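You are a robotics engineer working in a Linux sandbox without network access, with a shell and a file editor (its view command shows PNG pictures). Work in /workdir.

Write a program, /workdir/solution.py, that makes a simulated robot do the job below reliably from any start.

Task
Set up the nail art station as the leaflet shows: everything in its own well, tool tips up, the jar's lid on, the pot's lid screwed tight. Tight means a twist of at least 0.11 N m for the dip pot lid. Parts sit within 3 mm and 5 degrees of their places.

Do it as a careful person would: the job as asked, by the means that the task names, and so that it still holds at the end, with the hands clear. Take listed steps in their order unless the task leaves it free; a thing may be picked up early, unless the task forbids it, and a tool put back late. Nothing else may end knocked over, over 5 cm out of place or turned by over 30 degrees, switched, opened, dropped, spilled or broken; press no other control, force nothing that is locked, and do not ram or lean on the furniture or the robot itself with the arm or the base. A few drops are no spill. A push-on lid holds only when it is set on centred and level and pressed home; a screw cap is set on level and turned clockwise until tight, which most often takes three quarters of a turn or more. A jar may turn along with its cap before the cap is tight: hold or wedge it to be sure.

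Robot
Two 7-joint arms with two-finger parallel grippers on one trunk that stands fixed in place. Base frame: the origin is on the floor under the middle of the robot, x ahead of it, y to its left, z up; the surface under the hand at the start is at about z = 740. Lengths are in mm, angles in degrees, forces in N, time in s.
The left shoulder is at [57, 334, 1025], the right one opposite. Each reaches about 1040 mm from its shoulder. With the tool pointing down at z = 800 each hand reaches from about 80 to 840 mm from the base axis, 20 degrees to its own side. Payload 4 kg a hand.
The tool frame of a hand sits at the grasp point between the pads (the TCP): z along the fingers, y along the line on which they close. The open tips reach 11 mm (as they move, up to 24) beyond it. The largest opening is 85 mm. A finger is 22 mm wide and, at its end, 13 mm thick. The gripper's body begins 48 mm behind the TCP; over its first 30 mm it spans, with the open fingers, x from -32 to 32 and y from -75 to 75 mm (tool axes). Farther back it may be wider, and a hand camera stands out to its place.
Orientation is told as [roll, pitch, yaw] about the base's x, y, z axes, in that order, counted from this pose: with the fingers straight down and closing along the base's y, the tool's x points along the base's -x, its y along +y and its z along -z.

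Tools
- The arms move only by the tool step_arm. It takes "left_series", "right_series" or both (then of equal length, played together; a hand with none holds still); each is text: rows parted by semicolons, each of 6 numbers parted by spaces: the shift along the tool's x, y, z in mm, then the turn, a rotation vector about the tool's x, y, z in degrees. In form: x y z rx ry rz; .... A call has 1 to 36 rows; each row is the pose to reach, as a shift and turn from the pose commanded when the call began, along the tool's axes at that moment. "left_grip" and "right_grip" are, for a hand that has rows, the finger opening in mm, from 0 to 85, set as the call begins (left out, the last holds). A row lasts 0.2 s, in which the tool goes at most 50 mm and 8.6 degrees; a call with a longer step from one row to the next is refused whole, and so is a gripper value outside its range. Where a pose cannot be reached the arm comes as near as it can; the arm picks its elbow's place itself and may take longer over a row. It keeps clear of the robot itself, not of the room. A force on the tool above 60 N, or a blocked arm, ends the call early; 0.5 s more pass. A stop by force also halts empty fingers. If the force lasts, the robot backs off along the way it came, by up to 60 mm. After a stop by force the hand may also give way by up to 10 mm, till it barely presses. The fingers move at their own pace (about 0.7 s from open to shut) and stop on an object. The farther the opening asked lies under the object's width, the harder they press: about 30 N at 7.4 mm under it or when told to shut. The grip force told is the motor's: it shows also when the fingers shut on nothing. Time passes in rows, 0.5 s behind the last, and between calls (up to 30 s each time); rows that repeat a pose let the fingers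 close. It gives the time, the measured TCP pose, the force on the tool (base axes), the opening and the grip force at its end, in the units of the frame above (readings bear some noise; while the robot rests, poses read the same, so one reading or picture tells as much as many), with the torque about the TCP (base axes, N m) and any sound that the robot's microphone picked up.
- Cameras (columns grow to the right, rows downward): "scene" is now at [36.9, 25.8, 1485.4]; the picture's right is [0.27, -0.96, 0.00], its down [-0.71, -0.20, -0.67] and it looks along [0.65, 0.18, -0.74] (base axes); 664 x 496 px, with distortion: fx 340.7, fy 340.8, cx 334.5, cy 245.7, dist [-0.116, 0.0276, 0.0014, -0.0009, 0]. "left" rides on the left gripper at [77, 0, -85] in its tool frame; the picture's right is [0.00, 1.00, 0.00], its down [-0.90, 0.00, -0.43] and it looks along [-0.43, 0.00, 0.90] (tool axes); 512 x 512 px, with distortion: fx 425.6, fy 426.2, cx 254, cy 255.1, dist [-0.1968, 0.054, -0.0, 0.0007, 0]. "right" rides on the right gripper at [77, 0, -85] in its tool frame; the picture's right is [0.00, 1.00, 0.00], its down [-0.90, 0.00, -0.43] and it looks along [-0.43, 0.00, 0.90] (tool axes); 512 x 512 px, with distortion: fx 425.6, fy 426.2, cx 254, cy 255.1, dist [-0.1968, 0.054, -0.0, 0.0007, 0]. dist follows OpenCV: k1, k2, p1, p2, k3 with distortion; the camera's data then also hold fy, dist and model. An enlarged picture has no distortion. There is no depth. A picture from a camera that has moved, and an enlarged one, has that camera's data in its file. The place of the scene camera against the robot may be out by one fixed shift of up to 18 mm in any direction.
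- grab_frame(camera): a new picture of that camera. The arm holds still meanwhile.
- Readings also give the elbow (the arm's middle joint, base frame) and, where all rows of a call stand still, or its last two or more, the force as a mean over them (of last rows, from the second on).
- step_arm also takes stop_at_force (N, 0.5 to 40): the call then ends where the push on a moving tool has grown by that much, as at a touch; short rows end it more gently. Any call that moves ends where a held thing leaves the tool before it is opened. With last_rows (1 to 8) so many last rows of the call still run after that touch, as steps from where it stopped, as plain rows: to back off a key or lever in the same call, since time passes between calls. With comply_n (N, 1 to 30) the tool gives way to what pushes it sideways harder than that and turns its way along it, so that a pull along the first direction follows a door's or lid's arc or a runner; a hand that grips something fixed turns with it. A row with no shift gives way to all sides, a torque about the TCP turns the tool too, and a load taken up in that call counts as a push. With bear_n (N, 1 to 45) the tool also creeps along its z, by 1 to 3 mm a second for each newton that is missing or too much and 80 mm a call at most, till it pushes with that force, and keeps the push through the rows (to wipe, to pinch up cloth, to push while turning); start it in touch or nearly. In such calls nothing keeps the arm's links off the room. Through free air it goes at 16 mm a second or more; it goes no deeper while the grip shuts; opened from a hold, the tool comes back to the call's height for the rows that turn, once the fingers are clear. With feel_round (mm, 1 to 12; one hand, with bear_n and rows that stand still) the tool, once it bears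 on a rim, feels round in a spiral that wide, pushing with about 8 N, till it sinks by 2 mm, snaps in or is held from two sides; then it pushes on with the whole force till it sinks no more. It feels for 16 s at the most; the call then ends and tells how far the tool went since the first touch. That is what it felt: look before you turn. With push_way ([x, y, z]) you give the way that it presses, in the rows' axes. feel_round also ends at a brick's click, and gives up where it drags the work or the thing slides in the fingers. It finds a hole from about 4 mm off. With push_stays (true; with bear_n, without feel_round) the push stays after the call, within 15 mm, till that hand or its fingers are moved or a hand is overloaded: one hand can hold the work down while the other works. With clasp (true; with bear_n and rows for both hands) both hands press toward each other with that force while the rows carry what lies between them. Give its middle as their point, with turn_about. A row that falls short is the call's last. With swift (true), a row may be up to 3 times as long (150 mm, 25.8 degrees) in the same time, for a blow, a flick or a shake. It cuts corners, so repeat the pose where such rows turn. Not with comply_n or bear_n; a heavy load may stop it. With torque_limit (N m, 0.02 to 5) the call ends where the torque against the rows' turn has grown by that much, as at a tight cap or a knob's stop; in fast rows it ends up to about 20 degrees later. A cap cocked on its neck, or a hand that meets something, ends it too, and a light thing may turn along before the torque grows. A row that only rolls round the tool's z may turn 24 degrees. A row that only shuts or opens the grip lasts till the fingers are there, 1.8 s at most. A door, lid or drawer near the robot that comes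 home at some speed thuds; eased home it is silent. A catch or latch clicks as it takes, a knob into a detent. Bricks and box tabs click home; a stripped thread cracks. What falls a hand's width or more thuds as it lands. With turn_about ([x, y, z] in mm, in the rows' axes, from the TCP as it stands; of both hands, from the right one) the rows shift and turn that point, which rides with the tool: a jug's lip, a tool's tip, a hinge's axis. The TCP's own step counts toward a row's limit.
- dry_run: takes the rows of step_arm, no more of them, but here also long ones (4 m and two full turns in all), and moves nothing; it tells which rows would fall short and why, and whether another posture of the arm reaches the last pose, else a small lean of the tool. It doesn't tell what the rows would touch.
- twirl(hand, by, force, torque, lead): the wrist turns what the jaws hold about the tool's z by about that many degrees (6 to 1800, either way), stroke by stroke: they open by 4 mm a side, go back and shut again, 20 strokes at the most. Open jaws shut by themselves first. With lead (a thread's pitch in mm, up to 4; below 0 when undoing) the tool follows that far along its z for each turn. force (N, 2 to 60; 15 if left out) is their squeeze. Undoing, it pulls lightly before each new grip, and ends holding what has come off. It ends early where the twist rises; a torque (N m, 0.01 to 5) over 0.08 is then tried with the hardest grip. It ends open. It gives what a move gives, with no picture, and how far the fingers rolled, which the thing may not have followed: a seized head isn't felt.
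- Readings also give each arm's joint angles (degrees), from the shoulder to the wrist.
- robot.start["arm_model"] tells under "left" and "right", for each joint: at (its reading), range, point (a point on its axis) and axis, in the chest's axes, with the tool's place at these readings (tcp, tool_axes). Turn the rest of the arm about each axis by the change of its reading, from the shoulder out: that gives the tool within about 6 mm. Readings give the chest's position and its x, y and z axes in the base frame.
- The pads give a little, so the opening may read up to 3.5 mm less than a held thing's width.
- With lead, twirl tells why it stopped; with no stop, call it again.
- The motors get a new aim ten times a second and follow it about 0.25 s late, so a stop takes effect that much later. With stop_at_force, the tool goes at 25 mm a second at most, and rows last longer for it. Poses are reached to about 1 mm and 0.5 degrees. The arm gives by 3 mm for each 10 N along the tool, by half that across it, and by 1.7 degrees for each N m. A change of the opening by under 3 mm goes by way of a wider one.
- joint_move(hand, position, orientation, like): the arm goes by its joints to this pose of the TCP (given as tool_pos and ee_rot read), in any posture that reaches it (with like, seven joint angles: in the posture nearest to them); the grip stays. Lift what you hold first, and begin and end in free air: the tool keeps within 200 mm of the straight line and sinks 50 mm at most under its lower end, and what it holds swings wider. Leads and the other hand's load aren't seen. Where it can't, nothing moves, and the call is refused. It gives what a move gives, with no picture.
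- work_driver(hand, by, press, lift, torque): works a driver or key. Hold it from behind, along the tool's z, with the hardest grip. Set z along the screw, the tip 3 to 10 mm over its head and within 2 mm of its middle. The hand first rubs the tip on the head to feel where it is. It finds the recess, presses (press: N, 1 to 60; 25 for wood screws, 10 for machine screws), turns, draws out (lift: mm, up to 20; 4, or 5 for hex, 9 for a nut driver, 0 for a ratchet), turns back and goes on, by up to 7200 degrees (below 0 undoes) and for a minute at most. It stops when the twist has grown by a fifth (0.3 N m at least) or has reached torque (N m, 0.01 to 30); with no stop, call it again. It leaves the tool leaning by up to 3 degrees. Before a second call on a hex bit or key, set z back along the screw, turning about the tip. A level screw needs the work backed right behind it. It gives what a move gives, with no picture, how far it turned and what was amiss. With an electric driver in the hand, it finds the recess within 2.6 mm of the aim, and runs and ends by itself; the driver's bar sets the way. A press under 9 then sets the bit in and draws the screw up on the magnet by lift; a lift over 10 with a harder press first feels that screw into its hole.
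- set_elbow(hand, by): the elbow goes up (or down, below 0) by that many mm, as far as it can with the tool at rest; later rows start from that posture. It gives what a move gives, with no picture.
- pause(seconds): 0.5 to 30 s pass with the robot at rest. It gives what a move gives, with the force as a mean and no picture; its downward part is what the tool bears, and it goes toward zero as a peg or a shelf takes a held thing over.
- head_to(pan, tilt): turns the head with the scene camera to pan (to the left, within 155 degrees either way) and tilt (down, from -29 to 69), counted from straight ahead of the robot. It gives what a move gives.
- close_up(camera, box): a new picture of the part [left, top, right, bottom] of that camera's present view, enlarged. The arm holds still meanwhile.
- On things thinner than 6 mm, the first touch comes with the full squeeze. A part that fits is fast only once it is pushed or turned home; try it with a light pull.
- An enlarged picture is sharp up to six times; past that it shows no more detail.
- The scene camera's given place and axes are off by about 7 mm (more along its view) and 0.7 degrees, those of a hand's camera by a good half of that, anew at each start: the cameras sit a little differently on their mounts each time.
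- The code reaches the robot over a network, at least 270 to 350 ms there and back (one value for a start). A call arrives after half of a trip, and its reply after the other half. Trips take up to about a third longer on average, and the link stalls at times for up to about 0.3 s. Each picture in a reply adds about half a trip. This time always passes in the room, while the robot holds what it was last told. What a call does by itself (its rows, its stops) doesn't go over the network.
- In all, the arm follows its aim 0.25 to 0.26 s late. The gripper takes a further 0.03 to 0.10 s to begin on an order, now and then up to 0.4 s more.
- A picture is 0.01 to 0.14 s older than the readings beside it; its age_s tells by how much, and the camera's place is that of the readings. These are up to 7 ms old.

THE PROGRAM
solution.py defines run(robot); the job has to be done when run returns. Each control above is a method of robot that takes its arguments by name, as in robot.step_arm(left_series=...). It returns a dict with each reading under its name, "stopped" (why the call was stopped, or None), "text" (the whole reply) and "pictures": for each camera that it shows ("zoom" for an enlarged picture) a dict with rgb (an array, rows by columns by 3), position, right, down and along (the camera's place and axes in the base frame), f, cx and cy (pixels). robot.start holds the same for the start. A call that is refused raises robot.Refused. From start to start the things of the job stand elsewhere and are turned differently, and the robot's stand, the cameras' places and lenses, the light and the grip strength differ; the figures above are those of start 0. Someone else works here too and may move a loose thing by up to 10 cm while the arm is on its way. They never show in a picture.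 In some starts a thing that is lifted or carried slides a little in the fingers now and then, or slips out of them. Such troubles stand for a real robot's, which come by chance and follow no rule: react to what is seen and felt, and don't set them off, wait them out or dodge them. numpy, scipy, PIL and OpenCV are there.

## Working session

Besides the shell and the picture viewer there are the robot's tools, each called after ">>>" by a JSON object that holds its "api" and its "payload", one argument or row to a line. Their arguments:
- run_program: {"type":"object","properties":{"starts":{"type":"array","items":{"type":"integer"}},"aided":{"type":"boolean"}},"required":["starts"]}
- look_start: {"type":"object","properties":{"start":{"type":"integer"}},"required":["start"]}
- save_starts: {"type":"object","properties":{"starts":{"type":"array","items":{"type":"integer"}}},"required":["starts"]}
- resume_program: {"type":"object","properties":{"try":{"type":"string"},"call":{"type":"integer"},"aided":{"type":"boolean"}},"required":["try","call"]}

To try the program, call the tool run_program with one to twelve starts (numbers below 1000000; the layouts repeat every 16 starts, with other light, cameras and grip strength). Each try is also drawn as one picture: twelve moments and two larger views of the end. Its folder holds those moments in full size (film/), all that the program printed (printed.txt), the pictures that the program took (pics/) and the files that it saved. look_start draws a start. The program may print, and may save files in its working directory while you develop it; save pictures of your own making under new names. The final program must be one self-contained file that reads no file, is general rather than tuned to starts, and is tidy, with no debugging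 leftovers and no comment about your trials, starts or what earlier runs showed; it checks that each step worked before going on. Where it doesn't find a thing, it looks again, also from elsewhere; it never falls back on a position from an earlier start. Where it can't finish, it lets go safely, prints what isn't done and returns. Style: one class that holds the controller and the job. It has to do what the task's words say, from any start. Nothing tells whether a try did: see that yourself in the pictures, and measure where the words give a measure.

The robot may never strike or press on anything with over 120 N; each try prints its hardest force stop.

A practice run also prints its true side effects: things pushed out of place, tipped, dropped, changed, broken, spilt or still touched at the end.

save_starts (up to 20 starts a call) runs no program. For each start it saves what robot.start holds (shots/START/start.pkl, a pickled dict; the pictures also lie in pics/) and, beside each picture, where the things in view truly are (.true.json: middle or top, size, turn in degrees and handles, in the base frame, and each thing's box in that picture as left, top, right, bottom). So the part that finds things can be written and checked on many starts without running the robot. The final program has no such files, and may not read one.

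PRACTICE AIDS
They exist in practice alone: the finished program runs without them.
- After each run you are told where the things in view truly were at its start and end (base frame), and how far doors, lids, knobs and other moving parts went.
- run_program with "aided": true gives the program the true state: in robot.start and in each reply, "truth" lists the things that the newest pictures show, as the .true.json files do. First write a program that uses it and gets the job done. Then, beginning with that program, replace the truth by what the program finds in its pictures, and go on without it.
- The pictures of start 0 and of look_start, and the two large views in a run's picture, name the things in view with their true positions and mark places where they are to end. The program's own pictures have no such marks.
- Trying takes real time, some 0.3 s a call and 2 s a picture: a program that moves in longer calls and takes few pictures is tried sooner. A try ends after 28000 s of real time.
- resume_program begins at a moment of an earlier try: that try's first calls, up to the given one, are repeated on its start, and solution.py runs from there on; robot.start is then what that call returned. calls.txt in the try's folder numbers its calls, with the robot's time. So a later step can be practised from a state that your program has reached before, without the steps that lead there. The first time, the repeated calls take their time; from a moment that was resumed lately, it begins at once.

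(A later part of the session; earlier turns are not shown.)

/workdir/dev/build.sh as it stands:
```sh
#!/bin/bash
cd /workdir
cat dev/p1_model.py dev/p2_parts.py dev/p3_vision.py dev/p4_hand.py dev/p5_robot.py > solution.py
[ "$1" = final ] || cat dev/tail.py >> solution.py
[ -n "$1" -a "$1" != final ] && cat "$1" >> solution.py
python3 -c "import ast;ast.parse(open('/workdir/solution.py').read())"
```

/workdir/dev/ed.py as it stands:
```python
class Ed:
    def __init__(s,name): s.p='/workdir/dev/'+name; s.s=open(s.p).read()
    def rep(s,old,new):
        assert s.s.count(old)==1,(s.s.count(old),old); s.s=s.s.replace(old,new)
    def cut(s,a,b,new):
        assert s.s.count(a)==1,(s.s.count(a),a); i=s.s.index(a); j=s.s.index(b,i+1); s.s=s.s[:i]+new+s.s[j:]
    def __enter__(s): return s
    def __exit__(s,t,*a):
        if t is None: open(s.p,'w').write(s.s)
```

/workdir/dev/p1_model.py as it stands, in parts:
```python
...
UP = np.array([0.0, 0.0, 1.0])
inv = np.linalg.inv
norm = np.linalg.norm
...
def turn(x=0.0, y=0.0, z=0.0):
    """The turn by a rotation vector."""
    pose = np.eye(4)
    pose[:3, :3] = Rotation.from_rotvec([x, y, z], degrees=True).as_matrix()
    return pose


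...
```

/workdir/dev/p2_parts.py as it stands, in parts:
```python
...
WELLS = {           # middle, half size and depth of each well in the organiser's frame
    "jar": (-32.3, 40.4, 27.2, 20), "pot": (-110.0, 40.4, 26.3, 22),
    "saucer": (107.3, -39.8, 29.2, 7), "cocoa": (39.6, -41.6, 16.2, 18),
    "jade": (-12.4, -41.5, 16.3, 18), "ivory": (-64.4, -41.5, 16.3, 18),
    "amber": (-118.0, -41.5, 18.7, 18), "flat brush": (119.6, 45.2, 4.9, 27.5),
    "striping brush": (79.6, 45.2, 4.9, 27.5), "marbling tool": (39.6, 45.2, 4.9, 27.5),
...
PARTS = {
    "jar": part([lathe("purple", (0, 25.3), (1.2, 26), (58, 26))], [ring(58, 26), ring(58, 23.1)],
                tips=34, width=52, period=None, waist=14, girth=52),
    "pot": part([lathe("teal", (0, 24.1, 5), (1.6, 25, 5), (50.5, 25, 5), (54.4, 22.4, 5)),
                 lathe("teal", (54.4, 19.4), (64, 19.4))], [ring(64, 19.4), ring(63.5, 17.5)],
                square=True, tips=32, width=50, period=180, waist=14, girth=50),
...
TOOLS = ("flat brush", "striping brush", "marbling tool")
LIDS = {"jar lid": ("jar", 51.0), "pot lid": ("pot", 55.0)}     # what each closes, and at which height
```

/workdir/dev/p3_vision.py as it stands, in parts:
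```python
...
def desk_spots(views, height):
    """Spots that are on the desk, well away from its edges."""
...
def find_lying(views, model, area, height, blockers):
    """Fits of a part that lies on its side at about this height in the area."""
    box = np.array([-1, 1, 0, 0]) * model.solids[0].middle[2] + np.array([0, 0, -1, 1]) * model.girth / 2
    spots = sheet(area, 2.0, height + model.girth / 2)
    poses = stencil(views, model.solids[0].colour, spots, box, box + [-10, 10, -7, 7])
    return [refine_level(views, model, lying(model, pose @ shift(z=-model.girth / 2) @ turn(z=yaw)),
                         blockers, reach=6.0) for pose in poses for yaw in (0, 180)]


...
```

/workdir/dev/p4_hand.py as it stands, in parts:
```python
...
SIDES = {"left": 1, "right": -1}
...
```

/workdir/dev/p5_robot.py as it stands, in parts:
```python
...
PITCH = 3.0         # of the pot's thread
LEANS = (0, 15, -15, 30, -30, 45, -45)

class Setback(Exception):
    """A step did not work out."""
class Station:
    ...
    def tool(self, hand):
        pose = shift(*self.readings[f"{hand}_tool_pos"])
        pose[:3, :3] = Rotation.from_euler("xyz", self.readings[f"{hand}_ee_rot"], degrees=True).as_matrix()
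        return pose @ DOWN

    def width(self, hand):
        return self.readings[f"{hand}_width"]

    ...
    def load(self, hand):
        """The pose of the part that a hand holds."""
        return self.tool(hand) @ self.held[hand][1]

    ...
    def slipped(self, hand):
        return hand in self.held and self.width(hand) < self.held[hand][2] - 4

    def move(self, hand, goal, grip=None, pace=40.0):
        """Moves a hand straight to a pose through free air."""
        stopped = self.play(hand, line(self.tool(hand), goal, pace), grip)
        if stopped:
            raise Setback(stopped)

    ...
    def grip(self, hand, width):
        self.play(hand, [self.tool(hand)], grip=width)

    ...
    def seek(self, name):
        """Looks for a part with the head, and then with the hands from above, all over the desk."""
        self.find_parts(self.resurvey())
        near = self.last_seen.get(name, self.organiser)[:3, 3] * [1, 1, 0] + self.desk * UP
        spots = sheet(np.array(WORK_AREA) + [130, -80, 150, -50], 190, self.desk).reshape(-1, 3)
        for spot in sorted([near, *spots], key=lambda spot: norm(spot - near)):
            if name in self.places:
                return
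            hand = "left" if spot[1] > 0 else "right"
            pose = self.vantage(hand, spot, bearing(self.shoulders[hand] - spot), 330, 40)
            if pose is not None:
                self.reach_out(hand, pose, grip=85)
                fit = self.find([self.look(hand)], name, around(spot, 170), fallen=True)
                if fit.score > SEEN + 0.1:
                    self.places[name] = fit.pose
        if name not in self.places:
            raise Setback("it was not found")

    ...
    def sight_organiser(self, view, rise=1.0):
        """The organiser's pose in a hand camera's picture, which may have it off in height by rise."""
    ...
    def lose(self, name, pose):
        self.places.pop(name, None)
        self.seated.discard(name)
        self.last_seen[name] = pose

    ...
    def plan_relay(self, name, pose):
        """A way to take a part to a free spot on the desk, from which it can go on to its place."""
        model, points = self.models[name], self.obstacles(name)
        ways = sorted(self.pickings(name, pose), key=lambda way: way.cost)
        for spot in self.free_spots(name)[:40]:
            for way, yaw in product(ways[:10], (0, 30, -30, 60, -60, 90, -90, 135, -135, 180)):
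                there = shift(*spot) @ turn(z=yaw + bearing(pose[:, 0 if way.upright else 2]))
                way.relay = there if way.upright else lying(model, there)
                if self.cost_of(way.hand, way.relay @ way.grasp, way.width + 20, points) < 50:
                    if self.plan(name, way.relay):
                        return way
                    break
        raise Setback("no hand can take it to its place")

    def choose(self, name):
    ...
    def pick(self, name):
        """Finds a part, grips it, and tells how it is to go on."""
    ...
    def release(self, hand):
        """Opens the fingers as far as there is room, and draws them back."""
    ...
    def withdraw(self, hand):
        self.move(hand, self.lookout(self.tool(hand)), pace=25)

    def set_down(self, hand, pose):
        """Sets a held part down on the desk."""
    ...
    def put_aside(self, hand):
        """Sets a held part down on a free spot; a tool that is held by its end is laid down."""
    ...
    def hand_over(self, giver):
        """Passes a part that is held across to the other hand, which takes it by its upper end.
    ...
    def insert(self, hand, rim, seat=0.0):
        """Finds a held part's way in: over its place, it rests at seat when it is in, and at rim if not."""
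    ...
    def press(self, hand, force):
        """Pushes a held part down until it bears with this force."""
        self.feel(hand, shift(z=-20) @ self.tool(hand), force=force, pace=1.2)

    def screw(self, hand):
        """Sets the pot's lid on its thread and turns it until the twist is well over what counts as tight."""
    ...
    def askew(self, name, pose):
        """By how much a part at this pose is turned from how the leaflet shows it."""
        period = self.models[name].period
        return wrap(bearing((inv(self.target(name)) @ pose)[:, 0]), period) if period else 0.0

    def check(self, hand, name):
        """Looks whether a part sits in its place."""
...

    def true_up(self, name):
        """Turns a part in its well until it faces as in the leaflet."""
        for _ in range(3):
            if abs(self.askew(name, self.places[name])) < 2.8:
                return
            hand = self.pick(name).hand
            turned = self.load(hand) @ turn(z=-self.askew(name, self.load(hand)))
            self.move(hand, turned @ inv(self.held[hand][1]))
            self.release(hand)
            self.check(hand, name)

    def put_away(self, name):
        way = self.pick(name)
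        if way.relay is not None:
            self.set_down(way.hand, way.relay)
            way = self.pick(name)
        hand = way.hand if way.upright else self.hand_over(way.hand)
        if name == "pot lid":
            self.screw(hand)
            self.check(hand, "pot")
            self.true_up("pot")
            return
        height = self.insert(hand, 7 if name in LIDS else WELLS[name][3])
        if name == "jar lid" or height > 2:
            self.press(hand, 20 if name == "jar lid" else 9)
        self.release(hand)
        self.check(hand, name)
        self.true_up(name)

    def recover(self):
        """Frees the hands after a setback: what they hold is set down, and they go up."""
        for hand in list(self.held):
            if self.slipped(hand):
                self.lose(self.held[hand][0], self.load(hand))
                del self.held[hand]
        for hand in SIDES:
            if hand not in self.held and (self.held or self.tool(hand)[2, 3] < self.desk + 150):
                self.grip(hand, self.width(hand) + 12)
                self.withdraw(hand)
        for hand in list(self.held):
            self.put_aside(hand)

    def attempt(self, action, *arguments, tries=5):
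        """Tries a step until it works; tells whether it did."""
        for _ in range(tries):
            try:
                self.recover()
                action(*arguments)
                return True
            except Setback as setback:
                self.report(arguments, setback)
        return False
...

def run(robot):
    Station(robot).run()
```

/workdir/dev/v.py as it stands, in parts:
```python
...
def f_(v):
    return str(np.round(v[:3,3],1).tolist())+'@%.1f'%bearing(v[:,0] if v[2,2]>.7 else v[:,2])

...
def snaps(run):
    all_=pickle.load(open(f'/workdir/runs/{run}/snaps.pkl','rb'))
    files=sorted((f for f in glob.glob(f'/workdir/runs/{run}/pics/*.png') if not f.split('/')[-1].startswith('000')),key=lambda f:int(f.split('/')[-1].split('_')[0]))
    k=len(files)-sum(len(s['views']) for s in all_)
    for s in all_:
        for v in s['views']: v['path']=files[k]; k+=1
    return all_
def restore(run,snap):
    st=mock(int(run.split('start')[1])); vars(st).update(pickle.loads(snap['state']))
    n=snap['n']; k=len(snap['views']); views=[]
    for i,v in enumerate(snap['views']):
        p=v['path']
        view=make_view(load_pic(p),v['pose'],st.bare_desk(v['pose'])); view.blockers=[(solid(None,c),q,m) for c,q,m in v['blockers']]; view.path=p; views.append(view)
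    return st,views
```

```bash
cd /workdir; cat > dev/t13.py <<'E'
exec(open('/workdir/dev/v.py').read())
run='011_start2'
S=snaps(run)
def rest2(s,ground):
    d=pickle.loads(s['state']); 
    if d.get('ground') is None: d['ground']=ground
    s=dict(s,state=pickle.dumps(d)); return restore(run,s)
st,vs=rest2(S[0],np.zeros((0,3)))
g=desk_spots(vs,740)
print(len(g))
for s in S[1:12]:
    st,vs=rest2(s,g)
    if len(vs)>1: continue
    try: print(s['n'],f_(st.organiser),f_(st.sight_organiser(vs[0],10)), s['truth'].get('organiser',{}).get('centre'),s['truth'].get('organiser',{}).get('yaw'))
    except Exception as e: print(s['n'],e)
E
python3 dev/t13.py; grep -h SETBACK runs/011_start*/trace.txt | cut -c1-200
```

```text
667
10 [490.5, 7.2, 740.0]@-90.8 [504.0, 8.2, 740.7]@-90.8 [504.0, 8.0, 757.0] -91.0
17 [490.5, 7.1, 740.0]@-90.8 [504.2, 8.2, 740.9]@-90.7 [504.0, 8.0, 757.0] -91.0
24 [490.5, 7.2, 740.0]@-90.8 [504.2, 8.0, 740.9]@-90.7 [504.0, 8.0, 757.0] -91.0
26 [490.5, 7.2, 740.0]@-90.8 [504.3, 8.7, 741.2]@-90.5 [504.0, 8.0, 757.0] -91.0
120 t286 r314 SETBACK pot lid the pot does not sit in its place @check<put_away
131 t305 r333 SETBACK pot lid the pot was not seen @sight_vessel<line_up<insert<screw<put_away
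140 t322 r349 SETBACK pot lid the arm fell short @settle<travel<reach_out<set_down<put_aside<recover
148 t333 r364 SETBACK pot lid the arm fell short @settle<travel<reach_out<set_down<put_aside<recover
157 t345 r377 SETBACK pot lid the arm fell short @settle<travel<reach_out<set_down<put_aside<recover
165 t355 r390 SETBACK saucer the arm fell short @settle<travel<reach_out<set_down<put_aside<recover
174 t366 r403 SETBACK saucer the arm fell short @settle<travel<reach_out<set_down<put_aside<recover
183 t378 r417 SETBACK saucer the arm fell short @settle<travel<reach_out<set_down<put_aside<recover
192 t390 r430 SETBACK saucer the arm fell short @settle<travel<reach_out<set_down<put_aside<recover
200 t400 r442 SETBACK saucer the arm fell short @settle<travel<reach_out<set_down<put_aside<recover
209 t411 r455 SETBACK cocoa the arm fell short @settle<travel<reach_out<set_down<put_aside<recover
217 t422 r465 SETBACK cocoa the arm fell short @settle<travel<reach_out<set_down<put_aside<recover
226 t433 r476 SETBACK cocoa the arm fell short @settle<travel<reach_out<set_down<put_aside<recover
235 t445 r486 SETBACK cocoa the arm fell short @settle<travel<reach_out<set_down<put_aside<recover
244 t456 r497 SETBACK cocoa the arm fell short @settle<travel<reach_out<set_down<put_aside<recover
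253 t468 r508 SETBACK jade the arm fell short @settle<travel<reach_out<set_down<put_aside<recover
261 t478 r518 SETBACK jade the arm fell short @settle<travel<reach_out<set_down<put_aside<recover
270 t490 r530 SETBACK jade the arm fell short @settle<travel<reach_out<set_down<put_aside<recover
278 t501 r540 SETBACK jade the arm fell short @settle<travel<reach_out<set_down<put_aside<recover
287 t512 r553 SETBACK jade the arm fell short @settle<travel<reach_out<set_down<put_aside<recover
295 t523 r563 SETBACK ivory the arm fell short @settle<travel<reach_out<set_down<put_aside<recover
303 t533 r574 SETBACK ivory the arm fell short @settle<travel<reach_out<set_down<put_aside<recover
311 t544 r585 SETBACK ivory the arm fell short @settle<travel<reach_out<set_down<put_aside<recover
319 t554 r595 SETBACK ivory the arm fell short @settle<travel<reach_out<set_down<put_aside<recover
327 t565 r605 SETBACK ivory the arm fell short @settle<travel<reach_out<set_down<put_aside<recover
335 t575 r615 SETBACK amber the arm fell short @settle<travel<reach_out<set_down<put_aside<recover
343 t586 r625 SETBACK amber the arm fell short @settle<travel<reach_out<set_down<put_aside<recover
352 t598 r636 SETBACK amber the arm fell short @settle<travel<reach_out<set_down<put_aside<recover
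360 t608 r646 SETBACK amber the arm fell short @settle<travel<reach_out<set_down<put_aside<recover
368 t618 r655 SETBACK amber the arm fell short @settle<travel<reach_out<set_down<put_aside<recover
376 t629 r664 SETBACK flat brush the arm fell short @settle<travel<reach_out<set_down<put_aside<recover
384 t639 r674 SETBACK flat brush the arm fell short @settle<travel<reach_out<set_down<put_aside<recover
393 t651 r685 SETBACK flat brush the arm fell short @settle<travel<reach_out<set_down<put_aside<recover
401 t661 r696 SETBACK flat brush the arm fell short @settle<travel<reach_out<set_down<put_aside<recover
409 t672 r706 SETBACK flat brush the arm fell short @settle<travel<reach_out<set_down<put_aside<recover
418 t683 r718 SETBACK striping brush the arm fell short @settle<travel<reach_out<set_down<put_aside<recover
427 t695 r729 SETBACK striping brush the arm fell short @settle<travel<reach_out<set_down<put_aside<recover
435 t705 r740 SETBACK striping brush the arm fell short @settle<travel<reach_out<set_down<put_aside<recover
443 t716 r753 SETBACK striping brush the arm fell short @settle<travel<reach_out<set_down<put_aside<recover
451 t726 r763 SETBACK striping brush the arm fell short @settle<travel<reach_out<set_down<put_aside<recover
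460 t738 r775 SETBACK marbling tool the arm fell short @settle<travel<reach_out<set_down<put_aside<recover
468 t748 r786 SETBACK marbling tool the arm fell short @settle<travel<reach_out<set_down<put_aside<recover
477 t760 r798 SETBACK marbling tool the arm fell short @settle<travel<reach_out<set_down<put_aside<recover
485 t770 r809 SETBACK marbling tool the arm fell short @settle<travel<reach_out<set_down<put_aside<recover
494 t782 r821 SETBACK marbling tool the arm fell short @settle<travel<reach_out<set_down<put_aside<recover
503 t793 r833 SETBACK left the arm fell short @settle<travel<reach_out<set_down<put_aside<recover
512 t805 r845 SETBACK left the arm fell short @settle<travel<reach_out<set_down<put_aside<recover
520 t815 r856 SETBACK left the arm fell short @settle<travel<reach_out<set_down<put_aside<recover
528 t826 r866 SETBACK left the arm fell short @settle<travel<reach_out<set_down<put_aside<recover
536 t836 r876 SETBACK left the arm fell short @settle<travel<reach_out<set_down<put_aside<recover
544 t847 r887 SETBACK right the arm fell short @settle<travel<reach_out<set_down<put_aside<recover
552 t858 r898 SETBACK right the arm fell short @settle<travel<reach_out<set_down<put_aside<recover
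560 t869 r910 SETBACK right the arm fell short @settle<travel<reach_out<set_down<put_aside<recover
568 t880 r922 SETBACK right the arm fell short @settle<travel<reach_out<set_down<put_aside<recover
577 t892 r934 SETBACK right the arm fell short @settle<travel<reach_out<set_down<put_aside<recover
10 t22 r23 SETBACK the organiser is not where it was @sight_organiser<calibrate<calibrate<get_ready
17 t38 r37 SETBACK the organiser is not where it was @sight_organiser<calibrate<calibrate<get_ready
26 t59 r56 SETBACK the organiser is not where it was @sight_organiser<calibrate<calibrate<get_ready
131 t312 r323 SETBACK pot lid the pot does not sit in its place @check<put_away
143 t331 r342 SETBACK pot lid the pot was not seen @sight_vessel<line_up<insert<screw<put_away
152 t346 r357 SETBACK pot lid stopped in row 1 (right hand): the force on the tool passed its limit at 62 N (the readings are from after the stop); the commanded pose is now the measured one @move<set
161 t358 r371 SETBACK pot lid stopped in row 1 (right hand): the force on the tool passed its limit at 61 N (the readings are from after the stop); the commanded pose is now the measured one @move<set
170 t371 r386 SETBACK pot lid stopped in row 1 (right hand): the force on the tool passed its limit at 61 N (the readings are from after the stop); the commanded pose is now the measured one @move<set
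178 t382 r399 SETBACK saucer stopped in row 1 (right hand): the force on the tool passed its limit at 63 N (the readings are from after the stop); the commanded pose is now the measured one @move<sett
186 t392 r412 SETBACK saucer the arm fell short @settle<travel<reach_out<set_down<put_aside<recover
194 t404 r425 SETBACK saucer the arm fell short @settle<travel<reach_out<set_down<put_aside<recover
202 t414 r436 SETBACK saucer the arm fell short @settle<travel<reach_out<set_down<put_aside<recover
211 t425 r447 SETBACK saucer the arm fell short @settle<travel<reach_out<set_down<put_aside<recover
220 t437 r459 SETBACK cocoa the arm fell short @settle<travel<reach_out<set_down<put_aside<recover
228 t447 r469 SETBACK cocoa the arm fell short @settle<travel<reach_out<set_down<put_aside<recover
236 t458 r478 SETBACK cocoa the arm fell short @settle<travel<reach_out<set_down<put_aside<recover
245 t469 r488 SETBACK cocoa the arm fell short @settle<travel<reach_out<set_down<put_aside<recover
253 t480 r497 SETBACK cocoa the arm fell short @settle<travel<reach_out<set_down<put_aside<recover
262 t491 r508 SETBACK jade the arm fell short @settle<travel<reach_out<set_down<put_aside<recover
271 t502 r518 SETBACK jade the arm fell short @settle<travel<reach_out<set_down<put_aside<recover
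279 t513 r528 SETBACK jade the arm fell short @settle<travel<reach_out<set_down<put_aside<recover
288 t525 r539 SETBACK jade the arm fell short @settle<travel<reach_out<set_down<put_aside<recover
296 t536 r550 SETBACK jade the arm fell short @settle<travel<reach_out<set_down<put_aside<recover
305 t547 r562 SETBACK ivory the arm fell short @settle<travel<reach_out<set_down<put_aside<recover
314 t558 r573 SETBACK ivory the arm fell short @settle<travel<reach_out<set_down<put_aside<recover
322 t569 r583 SETBACK ivory the arm fell short @settle<travel<reach_out<set_down<put_aside<recover
331 t580 r593 SETBACK ivory the arm fell short @settle<travel<reach_out<set_down<put_aside<recover
339 t591 r602 SETBACK ivory the arm fell short @settle<travel<reach_out<set_down<put_aside<recover
347 t601 r612 SETBACK amber the arm fell short @settle<travel<reach_out<set_down<put_aside<recover
356 t613 r621 SETBACK amber the arm fell short @settle<travel<reach_out<set_down<put_aside<recover
364 t623 r631 SETBACK amber the arm fell short @settle<travel<reach_out<set_down<put_aside<recover
372 t634 r639 SETBACK amber the arm fell short @settle<travel<reach_out<set_down<put_aside<recover
380 t644 r648 SETBACK amber the arm fell short @settle<travel<reach_out<set_down<put_aside<recover
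389 t656 r657 SETBACK flat brush the arm fell short @settle<travel<reach_out<set_down<put_aside<recover
397 t666 r665 SETBACK flat brush the arm fell short @settle<travel<reach_out<set_down<put_aside<recover
406 t678 r675 SETBACK flat brush the arm fell short @settle<travel<reach_out<set_down<put_aside<recover
414 t688 r686 SETBACK flat brush the arm fell short @settle<travel<reach_out<set_down<put_aside<recover
422 t699 r698 SETBACK flat brush the arm fell short @settle<travel<reach_out<set_down<put_aside<recover
430 t709 r708 SETBACK striping brush the arm fell short @settle<travel<reach_out<set_down<put_aside<recover
438 t720 r720 SETBACK striping brush the arm fell short @settle<travel<reach_out<set_down<put_aside<recover
447 t732 r733 SETBACK striping brush the arm fell short @settle<travel<reach_out<set_down<put_aside<recover
456 t744 r746 SETBACK striping brush the arm fell short @settle<travel<reach_out<set_down<put_aside<recover
464 t755 r756 SETBACK striping brush the arm fell short @settle<travel<reach_out<set_down<put_aside<recover
472 t766 r766 SETBACK marbling tool the arm fell short @settle<travel<reach_out<set_down<put_aside<recover
481 t778 r777 SETBACK marbling tool the arm fell short @settle<travel<reach_out<set_down<put_aside<recover
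490 t790 r788 SETBACK marbling tool the arm fell short @settle<travel<reach_out<set_down<put_aside<recover
498 t800 r798 SETBACK marbling tool the arm fell short @settle<travel<reach_out<set_down<put_aside<recover
507 t812 r808 SETBACK marbling tool the arm fell short @settle<travel<reach_out<set_down<put_aside<recover
515 t822 r818 SETBACK left the arm fell short @settle<travel<reach_out<set_down<put_aside<recover
523 t832 r828 SETBACK left the arm fell short @settle<travel<reach_out<set_down<put_aside<recover
531 t844 r839 SETBACK left the arm fell short @settle<travel<reach_out<set_down<put_aside<recover
539 t856 r851 SETBACK left the arm fell short @settle<travel<reach_out<set_down<put_aside<recover
547 t866 r860 SETBACK left the arm fell short @settle<travel<reach_out<set_down<put_aside<recover
555 t877 r869 SETBACK right the arm fell short @settle<travel<reach_out<set_down<put_aside<recover
564 t888 r879 SETBACK right the arm fell short @settle<travel<reach_out<set_down<put_aside<recover
572 t899 r889 SETBACK right the arm fell short @settle<travel<reach_out<set_down<put_aside<recover
580 t911 r899 SETBACK right the arm fell short @settle<travel<reach_out<set_down<put_aside<recover
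588 t921 r908 SETBACK right the arm fell short @settle<travel<reach_out<set_down<put_aside<recover
124 t266 r304 SETBACK pot lid it could not be lined up with its place @line_up<insert<screw<put_away
158 t376 r422 SETBACK pot lid the pot does not sit in its place @check<put_away
161 t386 r430 SETBACK pot lid it is not where it was @sight<sight<pick<put_away
211 t539 r562 SETBACK pot lid it was not found @seek<pick<put_away
264 t689 r680 SETBACK pot lid the arm fell short @settle<travel<reach_out<seek<pick<put_away
381 t888 r868 SETBACK flat brush it is not where it was @sight<sight<pick<put_away
388 t897 r889 SETBACK flat brush no hand can take it to its place @plan_relay<choose<choose<pick<put_away
388 t897 r889 SETBACK flat brush no hand can take it to its place @plan_relay<choose<choose<pick<put_away
388 t897 r889 SETBACK flat brush no hand can take it to its place @plan_relay<choose<choose<pick<put_away
388 t897 r889 SETBACK flat brush no hand can take it to its place @plan_relay<choose<choose<pick<put_away
```

```bash
cd /workdir; cat > /tmp/e.py <<'E'
exec(open('/workdir/dev/ed.py').read())
with Ed('p5_robot.py') as e:
    e.cut('    def put_away(self, name):','def run(robot):','''    def put_away(self, name):
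        """Takes a part from where it is to its place."""
        way = self.pick(name)
        if way.relay is not None:
            self.set_down(way.hand, way.relay)
            return
        hand = way.hand if way.upright else self.hand_over(way.hand)
        if name == "pot lid":
            self.screw(hand)
            self.check(hand, "pot")
            return
        height = self.insert(hand, 7 if name in LIDS else WELLS[name][3])
        if name == "jar lid" or height > 2:
            self.press(hand, 20 if name == "jar lid" else 9)
        self.release(hand)
        self.check(hand, name)

    def recover(self):
        """Frees the hands after a setback: what they hold is set down, and they go up."""
        for hand in list(self.held):
            if self.slipped(hand):
                self.lose(self.held[hand][0], self.load(hand))
                del self.held[hand]
        together = norm((self.tool("left") - self.tool("right"))[:3, 3]) < 150
        for hand in SIDES:
            if hand not in self.held and (together or self.tool(hand)[2, 3] < self.desk + 120):
                self.grip(hand, self.width(hand) + 12)
                self.withdraw(hand)
        for hand in list(self.held):
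            self.put_aside(hand)

    def attempt(self, action, *arguments):
        """Tries a step once, with free hands; tells whether it worked."""
        try:
            self.recover()
            action(*arguments)
            return True
        except Setback as setback:
            self.report(arguments, setback)
            return False

    def report(self, arguments, setback):
        print(*arguments, setback)

    def undone(self):
        """The parts that are not yet as the leaflet shows them, in its order."""
        return [name for name in PARTS
                if name not in self.seated or name in self.places and abs(self.askew(name, self.places[name])) > 2.8]

    def work(self):
        tries = dict.fromkeys(PARTS, 0)
        while True:
            ready = [name for name in self.undone()
                     if tries[name] < TRIES and (name not in LIDS or LIDS[name][0] in self.seated)]
            if not ready:
                return
            tries[ready[0]] += 1
            self.attempt(self.true_up if ready[0] in self.seated else self.put_away, ready[0])

    def run(self):
        if any(self.attempt(self.get_ready) for _ in range(3)):
            self.work()
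        for hand in SIDES:
            any(self.attempt(self.park, hand) for _ in range(3))
        print("not done:", self.undone())


''')
    e.cut('    def true_up(self, name):','    def put_away','''    def true_up(self, name):
        """Turns a part in its well so that it faces as in the leaflet."""
        hand = self.pick(name).hand
        turned = self.load(hand) @ turn(z=-self.askew(name, self.load(hand)))
        self.move(hand, turned @ inv(self.held[hand][1]))
        self.release(hand)
        self.check(hand, name)

''')
    e.rep('''LEANS = (0,''','''TRIES = 8           # for each part
LEANS = (0,''')
    e.rep('''        near = self.last_seen.get(name, self.organiser)[:3, 3] * [1, 1, 0] + self.desk * UP
''','''        usual = self.rest if name in TOOLS and self.rest is not None else self.organiser
        near = self.last_seen.get(name, usual)[:3, 3] * [1, 1, 0] + self.desk * UP
''')
    e.rep('''        raise Setback("no hand can take it to its place")
''','''        self.mirages.append((name, pose))
        self.lose(name, pose)
        raise Setback("no hand can take it to its place")
''')
with Ed('p3_vision.py') as e:
    e.rep('''box + [-10, 10, -7, 7])''','''box + [-10, 10, -7, 7], keep=4)''')
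E
python3 /tmp/e.py; dev/build.sh
```

```text
(no output)
```

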